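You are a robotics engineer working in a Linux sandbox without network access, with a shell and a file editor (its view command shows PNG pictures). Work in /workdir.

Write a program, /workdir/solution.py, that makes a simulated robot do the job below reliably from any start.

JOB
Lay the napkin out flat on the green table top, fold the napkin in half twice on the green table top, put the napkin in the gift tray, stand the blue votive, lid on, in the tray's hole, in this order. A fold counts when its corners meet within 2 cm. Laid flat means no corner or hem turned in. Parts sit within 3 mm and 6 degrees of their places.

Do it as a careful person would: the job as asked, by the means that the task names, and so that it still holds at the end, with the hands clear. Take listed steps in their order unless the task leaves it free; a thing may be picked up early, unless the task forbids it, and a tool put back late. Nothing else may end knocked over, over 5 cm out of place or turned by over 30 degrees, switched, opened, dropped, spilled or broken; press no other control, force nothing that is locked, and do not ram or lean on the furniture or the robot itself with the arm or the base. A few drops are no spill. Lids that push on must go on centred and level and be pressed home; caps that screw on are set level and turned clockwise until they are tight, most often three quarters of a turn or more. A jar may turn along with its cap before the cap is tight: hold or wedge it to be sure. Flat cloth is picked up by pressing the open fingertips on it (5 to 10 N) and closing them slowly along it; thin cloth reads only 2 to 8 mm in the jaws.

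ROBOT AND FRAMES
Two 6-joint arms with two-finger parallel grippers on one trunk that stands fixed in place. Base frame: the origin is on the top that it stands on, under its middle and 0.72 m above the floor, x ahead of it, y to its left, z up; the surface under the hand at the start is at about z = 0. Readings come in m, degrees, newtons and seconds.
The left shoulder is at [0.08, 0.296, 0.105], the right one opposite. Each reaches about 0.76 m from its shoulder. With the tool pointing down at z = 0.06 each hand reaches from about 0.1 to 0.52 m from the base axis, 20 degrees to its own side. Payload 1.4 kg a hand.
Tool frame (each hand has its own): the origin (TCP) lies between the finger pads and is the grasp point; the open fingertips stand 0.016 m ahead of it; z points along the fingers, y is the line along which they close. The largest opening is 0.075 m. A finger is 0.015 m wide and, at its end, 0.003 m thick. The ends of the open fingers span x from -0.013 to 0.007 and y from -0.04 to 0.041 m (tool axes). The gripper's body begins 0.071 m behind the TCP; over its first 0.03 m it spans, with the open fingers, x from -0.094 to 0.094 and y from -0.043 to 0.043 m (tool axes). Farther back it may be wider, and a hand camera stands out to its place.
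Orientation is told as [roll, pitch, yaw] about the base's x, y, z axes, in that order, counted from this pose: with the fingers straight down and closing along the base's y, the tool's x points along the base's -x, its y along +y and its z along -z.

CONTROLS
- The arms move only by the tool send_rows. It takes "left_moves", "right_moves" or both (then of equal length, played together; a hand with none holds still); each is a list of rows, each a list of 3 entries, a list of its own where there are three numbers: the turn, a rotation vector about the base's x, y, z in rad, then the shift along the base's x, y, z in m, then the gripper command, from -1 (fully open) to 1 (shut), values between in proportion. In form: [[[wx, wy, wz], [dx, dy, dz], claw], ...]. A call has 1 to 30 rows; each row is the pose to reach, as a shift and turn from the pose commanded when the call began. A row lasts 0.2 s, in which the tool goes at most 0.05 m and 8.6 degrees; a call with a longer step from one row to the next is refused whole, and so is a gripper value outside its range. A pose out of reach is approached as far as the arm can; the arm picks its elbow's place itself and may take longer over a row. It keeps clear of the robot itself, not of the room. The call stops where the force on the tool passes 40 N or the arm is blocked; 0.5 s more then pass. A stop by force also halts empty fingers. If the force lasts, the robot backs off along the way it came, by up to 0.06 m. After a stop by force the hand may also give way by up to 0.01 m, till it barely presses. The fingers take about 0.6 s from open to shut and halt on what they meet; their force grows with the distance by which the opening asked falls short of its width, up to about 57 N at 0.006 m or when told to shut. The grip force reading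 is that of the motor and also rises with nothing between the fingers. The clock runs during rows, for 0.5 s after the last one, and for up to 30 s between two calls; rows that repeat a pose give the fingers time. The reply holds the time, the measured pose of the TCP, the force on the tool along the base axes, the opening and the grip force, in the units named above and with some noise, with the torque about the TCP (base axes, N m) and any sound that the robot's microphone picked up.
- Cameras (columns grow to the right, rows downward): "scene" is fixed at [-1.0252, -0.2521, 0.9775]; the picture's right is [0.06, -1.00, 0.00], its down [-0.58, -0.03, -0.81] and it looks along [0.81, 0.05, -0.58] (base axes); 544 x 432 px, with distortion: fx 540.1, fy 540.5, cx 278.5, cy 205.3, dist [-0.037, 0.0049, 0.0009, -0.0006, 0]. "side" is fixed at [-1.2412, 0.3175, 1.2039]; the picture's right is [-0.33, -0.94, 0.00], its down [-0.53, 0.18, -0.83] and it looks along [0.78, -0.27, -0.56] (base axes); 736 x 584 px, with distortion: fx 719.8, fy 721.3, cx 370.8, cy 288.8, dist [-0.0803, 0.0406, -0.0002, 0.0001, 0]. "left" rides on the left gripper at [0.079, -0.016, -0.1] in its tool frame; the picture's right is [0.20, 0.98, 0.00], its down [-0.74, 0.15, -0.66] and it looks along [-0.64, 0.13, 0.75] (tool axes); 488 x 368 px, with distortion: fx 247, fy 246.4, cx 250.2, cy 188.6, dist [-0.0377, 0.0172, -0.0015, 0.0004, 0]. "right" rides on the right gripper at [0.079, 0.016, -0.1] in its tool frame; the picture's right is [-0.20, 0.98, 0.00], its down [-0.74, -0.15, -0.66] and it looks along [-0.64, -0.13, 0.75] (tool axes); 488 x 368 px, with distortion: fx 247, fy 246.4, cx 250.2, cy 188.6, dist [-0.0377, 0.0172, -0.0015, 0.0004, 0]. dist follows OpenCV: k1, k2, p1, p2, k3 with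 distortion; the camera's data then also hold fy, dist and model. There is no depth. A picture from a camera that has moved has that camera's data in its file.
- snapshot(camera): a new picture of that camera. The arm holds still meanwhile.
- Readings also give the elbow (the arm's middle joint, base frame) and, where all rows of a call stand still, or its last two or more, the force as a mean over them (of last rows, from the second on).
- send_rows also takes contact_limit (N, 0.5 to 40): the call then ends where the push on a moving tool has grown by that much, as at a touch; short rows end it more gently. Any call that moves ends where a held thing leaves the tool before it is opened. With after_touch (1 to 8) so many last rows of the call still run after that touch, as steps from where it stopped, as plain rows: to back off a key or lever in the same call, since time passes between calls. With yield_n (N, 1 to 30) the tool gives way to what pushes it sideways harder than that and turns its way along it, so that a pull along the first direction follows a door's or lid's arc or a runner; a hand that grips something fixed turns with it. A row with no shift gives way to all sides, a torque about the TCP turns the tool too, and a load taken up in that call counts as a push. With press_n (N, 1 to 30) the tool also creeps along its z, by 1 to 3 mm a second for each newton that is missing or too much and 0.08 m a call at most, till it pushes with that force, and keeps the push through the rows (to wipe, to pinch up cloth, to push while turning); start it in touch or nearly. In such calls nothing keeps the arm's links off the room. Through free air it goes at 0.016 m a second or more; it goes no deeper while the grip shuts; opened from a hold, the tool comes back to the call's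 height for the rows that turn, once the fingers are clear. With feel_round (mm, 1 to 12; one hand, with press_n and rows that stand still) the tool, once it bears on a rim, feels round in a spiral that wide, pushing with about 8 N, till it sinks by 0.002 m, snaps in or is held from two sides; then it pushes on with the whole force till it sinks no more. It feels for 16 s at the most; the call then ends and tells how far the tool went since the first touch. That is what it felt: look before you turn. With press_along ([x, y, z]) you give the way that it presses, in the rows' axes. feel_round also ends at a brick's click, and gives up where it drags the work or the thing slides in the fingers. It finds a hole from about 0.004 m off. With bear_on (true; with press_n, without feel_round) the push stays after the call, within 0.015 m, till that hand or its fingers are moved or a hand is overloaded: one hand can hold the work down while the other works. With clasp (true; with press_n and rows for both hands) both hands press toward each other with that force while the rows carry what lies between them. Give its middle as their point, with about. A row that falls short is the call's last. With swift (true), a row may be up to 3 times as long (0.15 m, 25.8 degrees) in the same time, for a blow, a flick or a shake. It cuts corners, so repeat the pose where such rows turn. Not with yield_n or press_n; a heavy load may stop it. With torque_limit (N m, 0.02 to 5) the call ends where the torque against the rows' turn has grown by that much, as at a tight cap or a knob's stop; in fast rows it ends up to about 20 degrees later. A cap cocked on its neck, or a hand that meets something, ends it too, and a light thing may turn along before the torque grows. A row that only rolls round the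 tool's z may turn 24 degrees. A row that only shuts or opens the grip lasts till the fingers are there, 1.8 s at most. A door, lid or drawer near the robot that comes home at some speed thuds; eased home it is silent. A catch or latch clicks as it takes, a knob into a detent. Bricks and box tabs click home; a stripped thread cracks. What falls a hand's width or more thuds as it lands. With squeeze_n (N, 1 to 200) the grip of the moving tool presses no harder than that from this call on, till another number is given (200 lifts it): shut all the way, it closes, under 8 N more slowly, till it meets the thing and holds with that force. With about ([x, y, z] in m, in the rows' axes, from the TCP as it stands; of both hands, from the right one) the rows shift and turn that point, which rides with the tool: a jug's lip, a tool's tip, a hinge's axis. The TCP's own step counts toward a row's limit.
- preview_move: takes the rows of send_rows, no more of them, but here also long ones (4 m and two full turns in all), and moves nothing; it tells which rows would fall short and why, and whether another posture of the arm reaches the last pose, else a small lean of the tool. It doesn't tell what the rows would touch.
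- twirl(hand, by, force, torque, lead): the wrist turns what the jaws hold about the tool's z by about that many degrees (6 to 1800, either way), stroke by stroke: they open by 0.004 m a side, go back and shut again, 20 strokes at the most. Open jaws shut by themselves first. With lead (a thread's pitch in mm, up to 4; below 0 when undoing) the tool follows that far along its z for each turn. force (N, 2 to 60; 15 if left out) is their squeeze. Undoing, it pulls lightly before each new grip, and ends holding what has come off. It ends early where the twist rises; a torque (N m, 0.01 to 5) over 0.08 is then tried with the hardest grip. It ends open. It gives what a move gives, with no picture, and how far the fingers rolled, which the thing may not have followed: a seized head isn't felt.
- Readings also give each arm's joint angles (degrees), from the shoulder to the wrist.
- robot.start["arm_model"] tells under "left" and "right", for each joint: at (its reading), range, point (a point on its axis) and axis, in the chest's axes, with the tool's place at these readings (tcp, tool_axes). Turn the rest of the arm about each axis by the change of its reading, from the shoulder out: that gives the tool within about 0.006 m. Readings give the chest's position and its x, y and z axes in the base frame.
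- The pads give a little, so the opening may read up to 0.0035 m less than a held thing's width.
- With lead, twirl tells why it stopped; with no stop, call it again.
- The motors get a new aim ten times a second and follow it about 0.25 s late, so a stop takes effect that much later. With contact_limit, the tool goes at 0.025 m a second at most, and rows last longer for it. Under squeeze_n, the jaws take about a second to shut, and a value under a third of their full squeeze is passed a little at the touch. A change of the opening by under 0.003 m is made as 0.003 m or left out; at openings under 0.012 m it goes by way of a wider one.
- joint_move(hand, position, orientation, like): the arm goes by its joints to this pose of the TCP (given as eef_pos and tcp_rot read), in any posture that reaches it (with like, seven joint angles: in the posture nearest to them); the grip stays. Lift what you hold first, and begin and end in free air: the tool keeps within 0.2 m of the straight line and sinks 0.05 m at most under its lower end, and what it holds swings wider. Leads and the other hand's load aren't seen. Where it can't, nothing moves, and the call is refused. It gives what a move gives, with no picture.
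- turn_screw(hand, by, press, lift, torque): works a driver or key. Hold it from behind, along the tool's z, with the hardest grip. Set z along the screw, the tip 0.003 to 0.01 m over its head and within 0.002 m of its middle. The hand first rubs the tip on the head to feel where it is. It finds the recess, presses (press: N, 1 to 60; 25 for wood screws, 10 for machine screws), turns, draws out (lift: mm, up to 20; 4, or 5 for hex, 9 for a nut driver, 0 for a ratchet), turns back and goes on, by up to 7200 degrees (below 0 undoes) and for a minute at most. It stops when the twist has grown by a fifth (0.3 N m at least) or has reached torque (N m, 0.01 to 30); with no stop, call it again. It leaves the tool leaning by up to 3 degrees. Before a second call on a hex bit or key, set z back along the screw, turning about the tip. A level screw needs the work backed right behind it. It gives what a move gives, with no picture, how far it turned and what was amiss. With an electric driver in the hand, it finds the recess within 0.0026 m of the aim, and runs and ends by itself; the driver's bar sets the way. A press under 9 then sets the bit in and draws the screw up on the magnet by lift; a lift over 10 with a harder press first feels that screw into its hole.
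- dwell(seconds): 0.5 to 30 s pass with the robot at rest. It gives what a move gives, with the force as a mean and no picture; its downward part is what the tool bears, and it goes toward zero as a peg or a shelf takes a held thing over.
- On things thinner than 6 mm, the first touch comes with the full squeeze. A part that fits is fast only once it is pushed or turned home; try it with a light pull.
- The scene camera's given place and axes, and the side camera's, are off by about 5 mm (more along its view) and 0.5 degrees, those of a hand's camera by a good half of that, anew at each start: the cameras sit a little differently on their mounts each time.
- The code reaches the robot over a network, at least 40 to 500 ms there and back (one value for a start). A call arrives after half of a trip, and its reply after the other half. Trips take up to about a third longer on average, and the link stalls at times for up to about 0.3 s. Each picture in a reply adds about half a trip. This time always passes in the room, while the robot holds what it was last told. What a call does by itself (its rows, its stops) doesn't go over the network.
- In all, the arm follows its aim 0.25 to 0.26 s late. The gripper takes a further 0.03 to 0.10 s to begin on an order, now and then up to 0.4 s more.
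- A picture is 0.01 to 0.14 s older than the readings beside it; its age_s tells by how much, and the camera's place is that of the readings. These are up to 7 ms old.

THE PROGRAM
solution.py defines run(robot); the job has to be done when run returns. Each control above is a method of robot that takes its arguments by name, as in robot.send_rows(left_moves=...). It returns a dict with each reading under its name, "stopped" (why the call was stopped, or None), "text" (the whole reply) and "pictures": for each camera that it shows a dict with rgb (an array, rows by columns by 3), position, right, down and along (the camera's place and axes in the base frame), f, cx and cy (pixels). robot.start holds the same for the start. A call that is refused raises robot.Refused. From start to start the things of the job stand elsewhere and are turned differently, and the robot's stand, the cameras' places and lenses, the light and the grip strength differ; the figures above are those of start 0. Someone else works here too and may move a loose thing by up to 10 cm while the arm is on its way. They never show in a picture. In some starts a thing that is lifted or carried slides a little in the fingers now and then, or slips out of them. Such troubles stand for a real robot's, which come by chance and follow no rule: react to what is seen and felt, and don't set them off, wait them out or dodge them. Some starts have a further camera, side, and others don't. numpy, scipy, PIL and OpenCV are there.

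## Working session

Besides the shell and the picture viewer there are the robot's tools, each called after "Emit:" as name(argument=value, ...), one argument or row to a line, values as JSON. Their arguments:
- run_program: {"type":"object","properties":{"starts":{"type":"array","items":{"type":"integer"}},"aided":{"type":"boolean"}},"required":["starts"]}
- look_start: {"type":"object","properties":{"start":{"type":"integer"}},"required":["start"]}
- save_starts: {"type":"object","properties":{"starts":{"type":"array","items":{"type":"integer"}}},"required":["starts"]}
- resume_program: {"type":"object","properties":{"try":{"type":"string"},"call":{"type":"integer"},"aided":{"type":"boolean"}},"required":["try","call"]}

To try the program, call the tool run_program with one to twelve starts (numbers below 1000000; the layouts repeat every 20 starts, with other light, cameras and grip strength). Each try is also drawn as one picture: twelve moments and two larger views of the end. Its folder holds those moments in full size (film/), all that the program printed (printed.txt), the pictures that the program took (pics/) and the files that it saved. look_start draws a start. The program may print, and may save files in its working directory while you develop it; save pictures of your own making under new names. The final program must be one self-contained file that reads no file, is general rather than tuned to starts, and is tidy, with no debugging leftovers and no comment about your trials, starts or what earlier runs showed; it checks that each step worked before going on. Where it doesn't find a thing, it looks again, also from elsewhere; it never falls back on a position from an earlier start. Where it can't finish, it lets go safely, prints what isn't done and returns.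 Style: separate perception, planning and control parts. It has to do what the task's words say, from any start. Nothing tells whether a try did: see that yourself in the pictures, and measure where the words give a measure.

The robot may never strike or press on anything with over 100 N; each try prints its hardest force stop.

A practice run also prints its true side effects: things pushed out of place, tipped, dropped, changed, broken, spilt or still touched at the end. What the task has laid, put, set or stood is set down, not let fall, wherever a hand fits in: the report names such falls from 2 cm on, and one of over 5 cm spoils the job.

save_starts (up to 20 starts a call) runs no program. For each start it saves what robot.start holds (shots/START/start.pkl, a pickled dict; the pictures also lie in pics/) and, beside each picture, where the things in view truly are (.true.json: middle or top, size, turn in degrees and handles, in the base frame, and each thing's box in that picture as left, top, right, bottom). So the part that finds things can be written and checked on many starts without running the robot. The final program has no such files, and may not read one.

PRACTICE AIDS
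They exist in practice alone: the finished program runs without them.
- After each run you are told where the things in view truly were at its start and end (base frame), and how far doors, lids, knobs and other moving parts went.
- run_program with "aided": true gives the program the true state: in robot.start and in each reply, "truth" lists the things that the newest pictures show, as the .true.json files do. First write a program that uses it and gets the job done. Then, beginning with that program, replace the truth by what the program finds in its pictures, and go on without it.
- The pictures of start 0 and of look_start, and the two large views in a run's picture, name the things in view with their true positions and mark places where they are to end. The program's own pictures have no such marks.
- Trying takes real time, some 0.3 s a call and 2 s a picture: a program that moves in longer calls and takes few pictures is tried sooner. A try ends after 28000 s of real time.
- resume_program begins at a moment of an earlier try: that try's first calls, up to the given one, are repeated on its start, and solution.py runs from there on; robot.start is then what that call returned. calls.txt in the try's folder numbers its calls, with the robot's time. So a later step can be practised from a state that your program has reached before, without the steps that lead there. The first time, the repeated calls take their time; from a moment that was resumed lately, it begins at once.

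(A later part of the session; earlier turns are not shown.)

```bash
cd /workdir; cat src/p_job.py; cat solution.py
```

```text
class Job:
    """The steps of the job, each checked by looking. `to_do` lists what is not done yet."""

    ROUNDS, TRIES = 24, 4

    def __init__(self, motion, eyes):
        self.motion, self.eyes = motion, eyes
        self.hands, self.parts = Hands(motion, eyes), Parts(motion, eyes)
        self.tray = self.votive = self.lid = None
        self.rounds_left = self.ROUNDS
        self.steps_done = 0

    STEPS = ("lay the napkin out flat", "fold it in half", "fold it in half again", "put it in the tray",
             "put the lid on the votive", "stand the votive in the tray's hole")

    def do(self):
        napkin = self.survey_anew()
        while napkin:
            napkin = self.fold_into_tray(self.lay_out(napkin))
        self.put_lid_on()
        self.stand_votive()

    def done(self, count):
        self.steps_done = count
        print(f"{self.motion.reply['clock']:.0f} s, done: {self.STEPS[count - 1]}")

    def clear_hands(self):
        """Lowers whatever is still held till it bears on something, lets go and takes the hands away."""
        motion = self.motion
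        shut = [h for h in HANDS if motion.opening[h] == 0]
        if shut:
            motion.go({h: Move(at_height(motion.aim(h)[0], 0.01)) for h in shut}, contact_limit=8, slack=0.06)
            motion.go({h: Move(opening=FULL_OPENING) for h in shut}, least_rows=3)
        for hand in HANDS:
            self.hands.park(hand)

    def survey(self, region):
        """Looks at the napkin, which is expected in that region, until its whole outline has been seen."""
        middle = region[:, 1].mean()
        napkin = ClothMap([0.2, middle], (0.26, 0.38), self.eyes.open_table)
        targets = {h: region[SIGN[h] * (region[:, 1] - middle) > -0.03] for h in HANDS}
        for count in range(4):
            for view in self.eyes.look(targets):
                napkin.add(view)
            rim = napkin.unseen_rim()
            if napkin.area < 0.004:
                targets = {h: disc_points([0.2, middle + SIGN[h] * (0.1 + 0.08 * count)], 0.22) for h in HANDS}
            elif len(rim) < 60:
                break
            else:
                targets = {self.parts.nearest_hand(np.median(rim, axis=0)): rim[::len(rim) // 24]}
        if napkin.area < 0.004:
            raise Unfinished("the napkin was not found")
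        return napkin

    def survey_anew(self):
        """Looks at the napkin where the scene camera sees it, or else between the arms."""
        points = self.parts.see("scene").napkin_points(0.02)
        return self.survey(disc_points(np.median(points, axis=0) if len(points) > 60 else [0.2, 0.0], 0.17))

    def spread_out(self, napkin, tried, spread=None, streak=None):
        """One round of spreading, with the given spread or streak if the arms can make it.
        Returns the napkin as it then lies, and the holds that are not worth trying next."""
        self.steps_done, self.rounds_left = 0, self.rounds_left - 1
        if self.rounds_left < 0:
            raise Unfinished("the napkin would not come right")
        arms = self.motion.arms
        if spread and spread.plan(arms) < 0.1:
            spread, tried = None, []
        spread = spread or not streak and best_spread(napkin, arms, tried)
        if spread and any(spread.gathers):
            for gather in filter(None, spread.gathers):
                self.hands.gather(gather, napkin)
                napkin = None
            napkin = self.survey(disc_points([0.2, 0.0], 0.2))
            spread = spread.after_gathers(napkin, arms)
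        streak = None if spread else streak or best_streak(napkin, arms, tried)
        if not spread and not streak:
            raise Unfinished("the napkin is out of reach")
        if spread and self.hands.spread(spread, napkin):
            napkin = self.survey(spread.region())
            if spread.lay.turned:
                return self.lay_back(napkin, tried)
            return napkin, [*filter(spread.repeats, tried), spread.lay.places(min(spread.widest, SIDE))]
        if streak and self.hands.streak(*streak, napkin):
            return self.survey(disc_points([0.22, 0.0], 0.2)), []
        return self.survey_anew(), tried + [[hold.point for hold in spread.holds] if spread else [streak[1].place]]

    def lay_back(self, napkin, tried):
        """Spreads a napkin that has been turned over by the end that has come to lie near."""
        napkin = self.smooth(napkin, [f for f in napkin.near_end().flaws() if f.vertex[0] < napkin.points[:, 0].min() + 0.05])
        corners = napkin.near_end().square_corners()[::-3]
        if min(corner.score for corner in corners) < 0.08 or np.linalg.norm(corners[0].point - corners[1].point) < 0.24:
            return napkin, []
        return self.spread_out(napkin, tried, edge_spread(corners, NEAR_LAY, self.motion.arms))

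    def smooth(self, napkin, flaws):
        """Wipes the flawed corners; returns the napkin as it then lies."""
        wipes = [wipe for wipe in (Wipe(flaw, self.motion.arms) for flaw in flaws[:2] if flaw.depth < 0.035) if wipe.hand]
        for wipe in wipes:
            self.hands.wipe(wipe, napkin)
        return self.survey(napkin.region()) if wipes else napkin

    def lay_out(self, napkin):
        tried = []
        while not napkin.lies_neat(0):
            napkin, tried = self.spread_out(napkin, tried)
            if napkin.nearly_flat:
                napkin = self.smooth(napkin, napkin.flaws())
        self.done(1)
        return napkin

    def fold_into_tray(self, napkin):
        """Folds the flat napkin twice and puts it in the tray. A step is tried again while the napkin lies as before it.
        If one goes wrong, the napkin is opened again and returned as it then lies."""
        stripes = napkin.stripe_way()
        for folds, plan in enumerate((first_fold, second_fold)):
            for count in range(self.TRIES):
                fold = plan(napkin, 0.006 * count)
                napkin = self.survey(fold.region()) if self.hands.fold(fold, napkin) else self.survey_anew()
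                if not napkin.lies_neat(folds):
                    break
            if not self.corners_meet(napkin, folds + 1, stripes):
                return self.open_up(napkin, stripes)
            self.done(folds + 2)
        for _ in range(self.TRIES):
            if self.put_in_tray(napkin):
                return self.done(4)
            napkin = self.take_back()
            if not napkin.lies_neat(2):
                return napkin
        return self.open_up(napkin, stripes)

    def corners_meet(self, napkin, folds, stripes):
        return napkin.lies_neat(folds)

    def open_up(self, napkin, stripes):
        """Takes a badly folded napkin by the corners of its top layer, which the folds leave on its far side, to the right."""
        if napkin.area > 0.66 * SIDE ** 2 or napkin.rectangle()[1] < 0.75:
            return napkin
        arms, corners = self.motion.arms, [Corner(c.top, c.sides, 1.0) for c in (napkin.open_corner(index, stripes) for index in (1, 2))]
        if napkin.area > 0.4 * SIDE ** 2:
            return self.spread_out(napkin, [], spread=edge_spread(corners, FAR_LAY, arms))[0]
        inward = bearing(corners[0].inward)
        return self.spread_out(napkin, [], streak=easiest_pinch(arms, Hold(corners[0].point, inward, inward, margin=0.01)))[0]

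    def find_tray(self):
        self.tray, view = self.parts.search("tray", lambda view: view.tray(), 0.15, self.tray)
        return view

    def see_tray(self, view):
        self.tray = view.tray(self.tray) or view.tray() or self.tray
        return self.tray

    def tray_unless_moved(self, before):
        """The tray where the hand's camera saw it, unless the scene camera shows it elsewhere than `before`."""
        view = self.parts.see("scene")
        now = before and (view.tray(before) or view.tray())
        if now and np.linalg.norm(now.place - before.place) > 0.02:
            self.tray = Pose(self.tray.place + at_height(now.place - before.place, 0.0), now.axes)
        return self.tray

    def put_in_tray(self, napkin):
        """Returns whether the napkin is then seen in the tray."""
        self.find_tray()
        from_afar = self.parts.see("scene").tray(self.tray)
        self.hands.park("left")
        delivery = Delivery(self.motion.arms["right"], napkin.quadrangle())
        self.hands.deliver("right", delivery, napkin, self.tray, lambda: self.tray_unless_moved(from_afar))
        return self.find_tray().holds_napkin(self.tray)

    def take_back(self):
        """Draws the napkin out of the tray, if it is there, and returns it as it then lies."""
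        for _ in range(self.TRIES):
            pinch = Delivery.retake(self.tray, self.find_tray().napkin_points(0.013))
            if not pinch or self.hands.streak("right", pinch, None):
                break
        return self.survey_anew()

    def move_part(self, shape, pose, fin_yaw, target, clear, hover, force, home):
        """Takes the lid or the votive and seats it at the place that `target` tells, from a picture or from memory.
        Returns whether it has been let go there."""
        parts, hand = self.parts, self.parts.nearest_hand(pose.place)
        cost, q = part_grip(self.motion.arms[hand], shape, pose, fin_yaw)
        held = parts.take(hand, shape, pose, q) if np.isfinite(cost) else None
        if held is None:
            return False
        for _ in range(3):
            if parts.carry(hand, shape, held, target(None), clear):
                held, place = parts.lower(hand, shape, held, target, [hover, hover])
                if place is not None and parts.seat(hand, held, place, force, home):
                    parts.let_go(hand, shape)
                    return True
            if not parts.holds(hand, shape):
                break
        parts.set_back(hand, shape, held, pose.place)
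        return False

    def lid_seat(self, view):
        found = view and (view.round_thing_near(VOTIVE, self.votive) or view.round_thing(VOTIVE))
        self.votive = found or self.votive
        return self.votive.place + UP * LID_SEAT if found or not view else None

    def hole_floor(self, view):
        hole = view and view.hole(self.see_tray(view))
        return (hole.place if hole else self.tray.at(HOLE_MIDDLE)) + UP * (TRAY_FLOOR - HOLE_MIDDLE[2])

    def put_lid_on(self):
        parts = self.parts
        for _ in range(self.TRIES):
            self.votive = parts.search("votive", lambda view: view.round_thing(VOTIVE), 0.03, self.votive)[0]
            self.lid, view = parts.search("lid", lambda view: view.round_thing(LID), 0.03, self.lid)
            if self.move_part(LID, self.lid, view.fin_yaw(self.lid), self.lid_seat, 0.088, 0.02, 10, -0.002):
                shut = parts.see(parts.nearest_hand(self.votive.place)).round_thing_near(SHUT_VOTIVE, self.votive)
                if shut:
                    self.votive = shut
                    return self.done(5)
        raise Unfinished("the lid would not go on")

    def stand_votive(self):
        parts = self.parts
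        for _ in range(self.TRIES):
            self.find_tray()
            self.votive = parts.search("votive", lambda view: view.round_thing(SHUT_VOTIVE), 0.03, self.votive)[0]
            if self.move_part(SHUT_VOTIVE, self.votive, None, self.hole_floor, 0.058, 0.036, 6, 0.005):
                view = parts.see(parts.nearest_hand(self.tray.place))
                place = self.hole_floor(None)
                standing = view.round_thing_near(SHUT_VOTIVE, Pose(place))
                if standing and np.linalg.norm(standing.place - place) < 0.01:
                    return self.done(6)
        raise Unfinished("the votive would not go into the hole")


def run(robot):
    motion = Motion(robot, robot.start["arm_model"])
    job = Job(motion, Eyes(motion, robot.start))
    try:
        job.do()
    except (Unfinished, robot.Refused) as trouble:
        print(f"Giving up: {trouble}. Not done: {'; '.join(job.STEPS[job.steps_done:])}.")
    finally:
        job.clear_hands()
import sys; sys.path.insert(0,'/workdir/lib')
from x import *
def run(robot):
    J=setup(robot,resume='093_start166');J.diagnose=False;m=J.motion;e=J.eyes;H=J.hands
    e.scene=e.picture('scene')
    def tr(tag,cam=Rr):
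        e.tag=tag;e.picture(cam);Q=np.array(J.K['kin']['own_corners']);e.tag='close'
        log('TR',tag,J.clock(),'spread',spread_of(Q),mm(Q.mean(0)),mm(Q-[*Q.mean(0)[:2],0]),'tip',mm(m.tip(Rr)[0]),m.reply['right_opening']);return Q[:,:2]-Q.mean(0)[:2]
    M=J.survey(disc_points([.21,0],.17))
    fold=second_fold(M,0);H.fold(fold,M);M=J.survey(fold.region());H.park(L)
    arm=m.arms[Rr];res=[]
    def mk(v,M):
        Delivery.OPENING,Delivery.INSET=v;Delivery.AHEAD=SIDE/8**.5-max(v[1],.01);return Delivery(arm,M.quadrangle())
    V=[(.07,.026),(.06,-.008)]
    for v in V:
        d=mk(v,M);A=tr('before');H.pinch({Rr:d.pinch},None,tries=1);tr('pinched')
        way=unit(d.pinch.gather);s=d.pinch.place+d.pinch.gather
        m.go({Rr:[Move(at_height(s,.012)),Move(at_height(s+[.015,-.05],.05)),Move(at_height(s+[.015,-.07],.014))]},speed=.12,rest=1);tr('dragged')
        H.unpinch({Rr:Pinch(s,None,v[0],way*v[0]/2)},wider=.004);M=J.survey(M.region()+[0,-.06,0]);B=tr('released');res.append(np.abs(A-B).max());H.park(L)
    J.find_tray();d=mk(V[int(np.argmin(res))],M);log('BEST',res)
    go=H.unpinch;wrapm(H,'unpinch',None,lambda *a,**k:tr('entered'))
    H.deliver(Rr,d,None,J.tray,lambda:(tr('approached'),J.tray)[1]);J.find_tray();tr('tray')
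```

```bash
cd /workdir; cat src/a_head.py src/m_hands.py src/j_grip.py
```

```text
import functools
import itertools

import cv2
import numpy as np
from scipy import ndimage
from scipy.spatial.distance import cdist
from scipy.spatial.transform import Rotation

HANDS = ("left", "right")
OTHER = {"left": "right", "right": "left"}
SIGN = {"left": 1, "right": -1}
JOINTS = [0, 1, 3, 4, 5, 6]        # the readings list one more joint, which is fixed
TOOL_DOWN = np.diag([-1.0, 1.0, -1.0])
UP = np.array([0.0, 0.0, 1.0])
TIP = np.array([-0.002, 0.0, 0.016])   # middle of the fingertips, tool frame
FINGER_WIDTH = 0.015
FULL_OPENING = 0.075


class Unfinished(Exception):
    """A step of the job could not be done."""


def turn(vector):
    return Rotation.from_rotvec(vector).as_matrix()


def turn_vector(matrix):
    return Rotation.from_matrix(matrix).as_rotvec()


def unit(v):
    v = np.asarray(v, float)
    return v / (np.linalg.norm(v) + 1e-12)


def heading(angle):
    return np.array([np.cos(angle), np.sin(angle)])


def bearing(v):
    return float(np.arctan2(v[1], v[0]))


def left_of(v):
    return np.array([-v[1], v[0]])


def crossing(a, along_a, b, along_b):
    return a + along_a * np.linalg.solve(np.c_[along_a, along_b], b - a)[0]


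def wrap(angle, period=2 * np.pi):
    return (angle + period / 2) % period - period / 2


def at_height(xy, z):
    return np.array([xy[0], xy[1], z], float)


def tool_axes(yaw, lean=(0.0, 0.0)):
    """Fingers down, turned by yaw, then leant so that they point toward `lean` (its length in rad)."""
    return turn([lean[1], -lean[0], 0.0]) @ turn(UP * yaw) @ TOOL_DOWN


def yaw_of(axes):
    """The yaw of the tool once its lean is taken out."""
    tilt = unit(np.cross(-UP, axes[:, 2])) * np.arccos(np.clip(-axes[2, 2], -1, 1))
    return bearing(-(turn(-tilt) @ axes)[:, 0])


def claw_for(opening):
    return float(np.clip(1.0 - 2.0 * opening / FULL_OPENING, -1.0, 1.0))


def tip_over(xy, z, axes):
    """Where the middle of the fingertips is when their lowest part is above `xy` at height z."""
    return at_height(xy, z) + axes[:, 0] * np.clip(axes[2, 0] / 0.2, -1, 1) * FINGER_WIDTH / 2


class Pose:
    """Where a thing's underside is and how the thing is turned; `fit` is the share of its outline that was seen there."""

    def __init__(self, place, axes=np.eye(3), fit=0.0):
        self.place, self.axes, self.fit = np.array(place, float), axes, fit

    def at(self, points):
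        return self.place + np.asarray(points) @ self.axes.T

    def within(self, frame):
        return Pose(frame.axes.T @ (self.place - frame.place), frame.axes.T @ self.axes, self.fit)

    def carried_by(self, frame):
        return Pose(frame.at(self.place), frame.axes @ self.axes, self.fit)

    @property
    def tilt(self):
        return float(np.arccos(np.clip(self.axes[2, 2], -1, 1)))
class Hands:
    """What the hands do with cloth."""

    PINCH_PRESS, RELEASE_PRESS, SQUEEZE = 7.5, 3, 52
    THINNEST, TIGHT = 0.0004, 0.0045       # openings: with any cloth, and with all layers clamped

    def __init__(self, motion, eyes):
        self.motion, self.eyes = motion, eyes

    def park(self, hand, aside=0.12, roll=0.0):
        """Takes the hand out of the other one's way, to that far outside its own foot."""
        motion, arm = self.motion, self.motion.arms[hand]
        point = at_height(arm.chain.foot + [0.15, SIGN[hand] * aside], 0.15)
        motion.travel({hand: arm.reach(point, arm.easy_axes(point, arm.facing(point) + roll)[None])[0][0]}, FULL_OPENING)

    def holds_cloth(self, *hands):
        return all(self.THINNEST < self.motion.reading(h, "opening") < 0.02 for h in hands)

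    def through(self, stages, **options):
        """Takes both hands through the stages; returns whether they got there with the cloth."""
        stopped = self.motion.go({h: [stage[h] for stage in stages] for h in HANDS}, slack=0.06, **options)
        if stopped == "fell short":
            stopped = self.motion.go(stages[-1], slack=0.06)
        return not stopped and self.holds_cloth(*HANDS)

    def press(self, moves, force, speed=0.18, least_rows=3, **options):
        """Sets the fingers on the table just below them and plays the moves, keeping up their push."""
        motion = self.motion
        paths = motion.plan(moves, speed, least_rows)[0]
        motion.play({h: [(motion.aimed_joints(h), motion.opening[h])] * 5 + path for h, path in paths.items()},
                    rest=1, press_n=force, press_along=[0, 0, -1], **options)

    def hover(self, pinches):
        """Brings the open hands above their pinches."""
        postures, neighbour = {}, None
        for hand, pinch in pinches.items():
            arm = self.motion.arms[hand]
            q, reached = arm.reach(at_height(pinch.place, 0.004), pinch.axes[None])
            postures[hand], miss = arm.follow(at_height(pinch.place, 0.07), pinch.axes, q[0], neighbour)
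            neighbour = arm.balls(postures[hand])
            if not reached[0] or miss > 0.02:
                return False
        return not self.motion.travel(postures, FULL_OPENING, floor=0.06)

    def look_again(self, hand, pinch, napkin):
        """Aims the pinch anew from close by. Returns whether the cloth is still where it was."""
        view = self.eyes.picture(hand)
        close = ClothView(view, pinch.place, 0.11, self.eyes.open_table)
        if pinch.stripes is not None:
            pinch.place = close.stripe_start(pinch.place, pinch.stripes)
        if pinch.corner:
            offsets = [c.point - pinch.corner.point for c in close.corners() if c.score > 0.6 * pinch.corner.score]
            offset = min(offsets, key=np.linalg.norm, default=np.ones(2))
            if np.linalg.norm(offset) < 0.012:
                pinch.place = pinch.place + offset
                return True
        return not (napkin and napkin.has_moved(view))

    def come_down(self, pinches, napkin):
        """Brings the open fingers down onto the cloth, unless it no longer lies as the map shows it."""
        return self.hover(pinches) and all(self.look_again(h, p, napkin) for h, p in pinches.items()) and self.touch_down(pinches)

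    def touch_down(self, pinches):
        motion = self.motion
        above = {h: Move(tip_over(p.place, 0.018, p.axes), p.axes, p.opening) for h, p in pinches.items()}
        return not (motion.go(above, speed=0.12, least_rows=2, rest=1) or
                    motion.go({h: motion.leading(h, tip_over(p.place, 0.006, p.axes), p.axes) for h, p in pinches.items()}, least_rows=2))

    def pinch(self, pinches, napkin=None, tries=3):
        """Pinches up the cloth; returns whether all the hands hold it. A hand that comes up empty tries again."""
        motion = self.motion
        down = self.come_down(pinches, napkin)
        for tries_left in reversed(range(tries)):
            if not down:
                break
            self.press({h: [Move(motion.aim(h)[0] + at_height(p.gather, 0.0) * share, opening=p.opening * (1 - share))
                            for share in (0.5, 1.0)] for h, p in pinches.items()}, self.PINCH_PRESS, squeeze_n=self.SQUEEZE)
            pinches = {h: p.bolder() for h, p in pinches.items() if not self.holds_cloth(h)}
            if not pinches:
                return True
            if tries_left:
                motion.go({h: Move(motion.aim(h)[0] + UP * 0.018, opening=0.02) for h in pinches}, least_rows=3)
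                down = self.touch_down(pinches)
        return False

    def unpinch(self, pinches, wider=0.014):
        """Undoes pinches on the table, the fingers wiping the cloth back to where they took it from."""
        motion = self.motion
        moves = {}
        for hand, pinch in pinches.items():
            start, wipe = motion.aim(hand)[0], at_height(pinch.gather, 0.0) * (1 + wider / pinch.opening)
            moves[hand] = [Move(motion.arms[hand].off_foot(start - wipe * share), opening=(pinch.opening + wider) * share)
                           for share in (0.4, 0.7, 1.0)]
        self.press(moves, self.RELEASE_PRESS)

    def put_down(self, pinches):
        """Lowers whatever the hands hold to the table and lets go."""
        motion = self.motion
        shut = {h: p for h, p in pinches.items() if motion.opening[h] < 0.02}
        aims = {h: motion.aim(h) for h in shut}
        if any(point[2] > 0.02 for point, _ in aims.values()):
            middle = np.mean([point for point, _ in aims.values()], axis=0)
            shift = np.array([np.clip(middle[0] - middle[2], 0.14, 0.28) - middle[0], 0.0])
            motion.go({h: Move.easy(motion.arms[h], at_height(point[:2] + shift, 0.012), yaw_of(axes)) for h, (point, axes) in aims.items()},
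                      slack=0.06)
            motion.go({h: Move(opening=Hold.OPENING) for h in shut}, least_rows=3)
        elif shut:
            self.unpinch(shut, wider=0.004)

    def draw_out(self, hand):
        """Hangs the cloth from the one hand that holds it, draws it across the middle of the table and lets go."""
        motion, arm, (point, axes) = self.motion, self.motion.arms[hand], self.motion.aim(hand)
        way, roll = [at_height(point, max(point[2], 0.12))], yaw_of(axes) - arm.facing(point)
        if abs(point[1]) > abs(arm.chain.foot[1]):
            way.append(at_height(arm.chain.foot + [0.23, 0.0], 0.32))
        way += [[0.22, SIGN[hand] * y, z] for y, z in ((-0.14, 0.4), (0.0, 0.2), (0.13, 0.04), (0.17, 0.012))]
        if motion.go({hand: [Move.easy(arm, place, roll + arm.facing(place)) for place in way]}, speed=0.22, slack=0.06):
            return False
        return not motion.go({hand: Move(opening=Hold.OPENING)}, least_rows=3)

    def streak(self, hand, pinch, napkin):
        """Draws the cloth out from one pinch."""
        self.park(OTHER[hand])
        done = self.pinch({hand: pinch}, napkin) and self.draw_out(hand)
        self.put_down({hand: pinch})
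        return done

    def spread(self, spread, napkin):
        """Hangs the cloth from two pinches, draws it taut and lays it down. If a hand loses it, the other draws it out."""
        if self.pinch(spread.carry.take, napkin):
            hang = Hang(spread, self.motion.arms, {h: self.motion.aim(h) for h in HANDS})
            if self.hang_up(hang) and self.lay_down(hang):
                self.unpinch(hang.releases())
                return True
            for hand in HANDS:
                if self.holds_cloth(hand) and not self.holds_cloth(OTHER[hand]) and self.motion.aim(hand)[0][2] > 0.06:
                    self.park(OTHER[hand])
                    self.draw_out(hand)
        self.put_down(spread.carry.take)
        return False

    def wipe(self, wipe, napkin):
        hand = wipe.hand
        self.park(OTHER[hand])
        if self.come_down({hand: wipe.start}, napkin):
            self.press({hand: wipe.moves(*self.motion.aim(hand))}, self.RELEASE_PRESS, least_rows=1)

    def gather(self, gather, napkin):
        hand = gather.hand
        self.park(OTHER[hand])
        if self.come_down({hand: gather.start}, napkin):
            self.press({hand: gather.moves(self.motion.aim(hand)[0])}, self.RELEASE_PRESS, least_rows=1)
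            self.motion.go({hand: Move(self.motion.aim(hand)[0] + UP * 0.05)})

    def gap(self):
        return float(np.linalg.norm((self.motion.tip("left")[0] - self.motion.tip("right")[0])[:2]))

    def hang_up(self, hang):
        """Lifts the cloth and draws it taut; returns whether it hangs so."""
        if not self.through(hang.lift(), speed=0.2):
            return False
        self.through([hang.stretched()], contact_limit=7)
        hang.gap = np.clip(self.gap() - 0.003, hang.gap, hang.widest)
        return self.holds_cloth(*HANDS)

    def lay_down(self, hang):
        """Shakes the cloth out, lets it come to rest and lays it down."""
        stages, speeds = zip(*hang.lay())
        return (self.through(hang.shake() + [hang.ready()], speed=[0.5] * 6 + [0.15], rest=5)
                and self.through(stages, speed=speeds))

    def pinch_in_turn(self, fold, napkin):
        """For pinches too close for two upright hands: the left hand goes first and stays tilted out of the way."""
        motion, tilted = self.motion, Abreast(fold.centre, fold.line, 0.0, -2, 42, fold.inward).axes("left")
        self.park("right", aside=-0.02, roll=1.6)
        if not self.pinch({"left": fold.pinches["left"]}, napkin, tries=1):
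            return False
        place = motion.aim("left")[0]
        if motion.reading("left", "opening") > self.TIGHT:        # a flat-topped loop props the jaws open; tilted loosely, it collapses
            motion.go({"left": [Move(at_height(place, 0.006), opening=0.013), Move(at_height(place, 0.011), tilted)]}, least_rows=2)
            motion.go({"left": Move(opening=0.0)}, least_rows=2)
        else:
            motion.go({"left": [Move(at_height(place, 0.007)), Move(at_height(place, 0.014), tilted)]})
        return self.holds_cloth("left") and self.pinch({"right": fold.pinches["right"]}, tries=1)

    def fold(self, fold, napkin):
        """Makes the fold; returns whether the cloth was held till it lay on the table."""
        motion = self.motion
        if self.pinch_in_turn(fold, napkin) if fold.inward else self.pinch(fold.pinches, napkin, tries=1):
            lift, lay = ([{h: stage.move(h, fold.gap) for h in HANDS} for stage in stages] for stages in (fold.lift, fold.lay))
            if self.through(lift, speed=0.13, rest=2) and self.through(lay, speed=fold.FLICK_SPEEDS):
                back = at_height(-heading(fold.trail), 0.0)
                motion.go({h: Move(motion.aim(h)[0] + 0.012 * back, opening=0.025) for h in HANDS}, least_rows=4)
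                motion.go({h: [Move(motion.aim(h)[0] + 0.025 * back + UP * z) for z in (0.003, 0.06)] for h in HANDS}, speed=0.1)
                return True
        self.put_down(fold.pinches)
        return False

    def deliver(self, hand, delivery, napkin, tray, find_tray):
        """Draws the folded napkin into the tray, which `find_tray` finds again on the way."""
        motion = self.motion
        if self.pinch({hand: delivery.pinch}, napkin) and not motion.go({hand: delivery.approach(tray)}, speed=0.12, rest=1):
            tray = find_tray()
            if self.holds_cloth(hand) and not motion.go({hand: delivery.entry(tray)}, speed=0.12):
                self.unpinch({hand: delivery.release(tray)}, wider=0.004)
                return True
        self.put_down({hand: delivery.pinch})
        return False
YAWS = np.radians(np.arange(0, 360, 15))


class Pinch:
    """How a hand pinches up cloth: it comes down at `place` and shifts by `gather` while it shuts.
    It may be aimed at a `corner` of the cloth, or at the start of a white stripe, going in the direction `stripes`."""

    def __init__(self, place, axes, opening, gather=(0.0, 0.0), corner=None, stripes=None):
        self.place, self.axes, self.opening = np.array(place[:2]), axes, opening
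        self.gather, self.corner, self.stripes = np.array(gather), corner, stripes

    def bolder(self):
        """The same pinch, wider and farther into the cloth."""
        return Pinch(self.place + 0.005 * unit(self.gather), self.axes, self.opening + 0.007, self.gather)


class Hold:
    """A place to pinch the cloth: the point where two edges meet, and the direction half way between them.
    The cloth will be pulled taut from there along `line`; `care` tells how much it matters to close along that."""

    OPENING = 0.038

    def __init__(self, point, inward, line, care=0.0, margin=0.014, corner=None):
        self.point, self.inward, self.line = np.array(point[:2]), inward, line
        self.care, self.margin, self.corner = care, margin, corner
        self.normals = np.array([heading(inward - np.pi / 4), heading(inward + np.pi / 4)])

    @classmethod
    def at_corner(cls, corner, side):
        return cls(corner.point, bearing(corner.inward), bearing(corner.sides[side]), 2.5, 0.009, corner)

    def shifted(self, by):
        return Hold(self.point + by, self.inward, self.line, self.care, self.margin)

    def clear_of(self, arm):
        """This hold, or one deeper in the cloth if it is too close to the arm's foot."""
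        place = at_height(self.open_place(self.line + np.pi / 2), 0.0)
        by = (arm.off_foot(place) - place)[:2]
        return self.shifted(by) if np.linalg.norm(by) > 0.003 else self

    def moved(self, point, angle):
        return Hold(point, self.inward + angle, self.line + angle, 0.0, self.margin)

    def gather(self, yaw):
        """How the hand moves while it shuts, so that neither finger pulls at the rest of the cloth."""
        closing = np.stack([-np.sin(yaw), np.cos(yaw)], -1)
        return self.OPENING / 2 * np.abs(closing @ self.normals.T) @ self.normals

    def open_place(self, yaw):
        return self.point + self.margin * self.normals.sum(0) + self.gather(yaw)

    def pinch(self, axes, share=0.5):
        """The hand makes only that share of the move, as more of it tilts the soft wrist."""
        yaw = yaw_of(axes)
        return Pinch(self.open_place(yaw), axes, self.OPENING, share * self.gather(yaw), self.corner)


class Across:
    """A place to pinch the cloth with the outer finger on `point` and the other one from there along `line`, or nearly so."""

    care = 9.0

    def __init__(self, point, line, opening):
        self.point, self.line, self.opening = point, line, opening

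    def gather(self, yaw):
        closing = np.stack([-np.sin(yaw), np.cos(yaw)], -1)
        return self.opening / 2 * closing * np.sign(closing @ heading(self.line))[..., None]

    def open_place(self, yaw):
        return self.point + self.gather(yaw)

    def pinch(self, axes, share=0.5):
        yaw = yaw_of(axes)
        return Pinch(self.open_place(yaw), axes, self.opening, share * self.gather(yaw))


class Grips:
    """The postures in which a hand has both fingertips on the table at a hold, cheapest first."""

    LEANS = np.radians([0, 8, -8, 16, -16, 24, -24, 31, -31, 38, -38, 45, -45])

    def __init__(self, arm, hold):
        self.yaws = YAWS + hold.line
        index, leans = (x.ravel() for x in np.meshgrid(np.arange(len(YAWS)), self.LEANS))
        axes = turn(self.yaws[index, None] * UP) @ TOOL_DOWN @ turn(leans[:, None] * [0.0, 1.0, 0.0])
        places = hold.open_place(self.yaws[index])
        q, reached = arm.reach(np.c_[places, np.full(len(index), 0.004)], axes)
        clearance = arm.clearance(q, None)
        costs = (leans / np.radians(28)) ** 2 + hold.care * np.cos(YAWS[index]) ** 2
        costs += 0.3 * (q[:, 5] / np.radians(100)) ** 4 + 40 * np.maximum(0.01 - clearance, 0)
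        for back, least in ((0.0, arm.OFF_FOOT - 0.005), (0.06, arm.OFF_FOOT + 0.005)):
            reached &= np.linalg.norm(places - back * axes[:, :2, 2] - arm.chain.foot, axis=1) > least
        order = [i for i in np.argsort(costs) if reached[i] and clearance[i] > 0.001]
        self.q, self.axes, self.index, self.costs = q[order], axes[order], index[order], costs[order]


def easiest_pinch(arms, hold, share=0.5):
    """The hand that can best pinch at the hold, and its pinch; None if neither can do it well."""
    options = []
    for hand, arm in arms.items():
        grips = Grips(arm, hold)
        if len(grips.q):
            options.append((grips.costs[0] + 4 * np.linalg.norm(hold.point - arm.chain.foot), hand, grips.axes[0]))
    cost, hand, axes = min(options, key=lambda option: option[0], default=(np.inf, None, None))
    return (hand, hold.pinch(axes, share)) if cost < 8 else None


def paired_grips(arms, grips):
    """For each two yaws (left, right): the least cost of grips that leave room between the arms, and these grips."""
    left, right, count = grips["left"], grips["right"], len(YAWS)
    costs, choice = np.full((count, count), np.inf), np.zeros((count, count, 2), int)
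    if len(left.q) and len(right.q):
        radii, a, b = arms["left"].chain.ball_radius, arms["left"].balls(left.q), arms["right"].balls(right.q)
        apart = cdist(a.reshape(-1, 3), b.reshape(-1, 3)).reshape(len(a), len(radii), len(b), len(radii))
        room = (apart - radii[:, None, None] - radii).min((1, 3)) - Arm.NEIGHBOUR_MARGIN - 0.02
        total = np.where(room > 0, left.costs[:, None] + right.costs + 15 * np.maximum(0.02 - room, 0), np.inf)
        i, j = np.unravel_index(np.argsort(-total, axis=None), total.shape)
        costs[left.index[i], right.index[j]], choice[left.index[i], right.index[j]] = total[i, j], np.c_[i, j]
    return costs, choice


class Carry:
    """Pinches that take the cloth at `holds` and lay it down at `goals`, each hand turning with it.
    `cost` is infinite if there are none."""

    TWIST_COST = 0.4        # for a hand that turns one step more or less than the cloth

    def __init__(self, arms, holds, goals):
        self.turns = {h: goals[h].line - holds[h].line for h in HANDS}
        take, lay = ({h: Grips(arms[h], places[h]) for h in HANDS} for places in (holds, goals))
        (take_costs, take_choice), (lay_costs, lay_choice) = paired_grips(arms, take), paired_grips(arms, lay)
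        for axis, hand in enumerate(HANDS):
            start, end = arms[hand].facing(holds[hand].point), arms[hand].facing(goals[hand].point)
            wound_up = np.abs(wrap(take[hand].yaws - start) + self.turns[hand] + start - end) > np.radians(170)
            np.moveaxis(take_costs, axis, 0)[wound_up] = np.inf
        twists = list(itertools.product((0, -1, 1, -2, 2), repeat=2))
        totals = np.array([take_costs + np.roll(lay_costs, np.negative(t), (0, 1)) + self.TWIST_COST * np.dot(t, t)
                           for t in twists])
        twist, *first = np.unravel_index(np.argmin(totals), totals.shape)
        self.cost = float(totals.min())
        if np.isfinite(self.cost):
            last = (np.array(first) + twists[twist]) % len(YAWS)
            self.take = {h: holds[h].pinch(take[h].axes[i]) for h, i in zip(HANDS, take_choice[tuple(first)])}
            self.lay = {h: goals[h].pinch(lay[h].axes[i], 1.0) for h, i in zip(HANDS, lay_choice[tuple(last)])}
```

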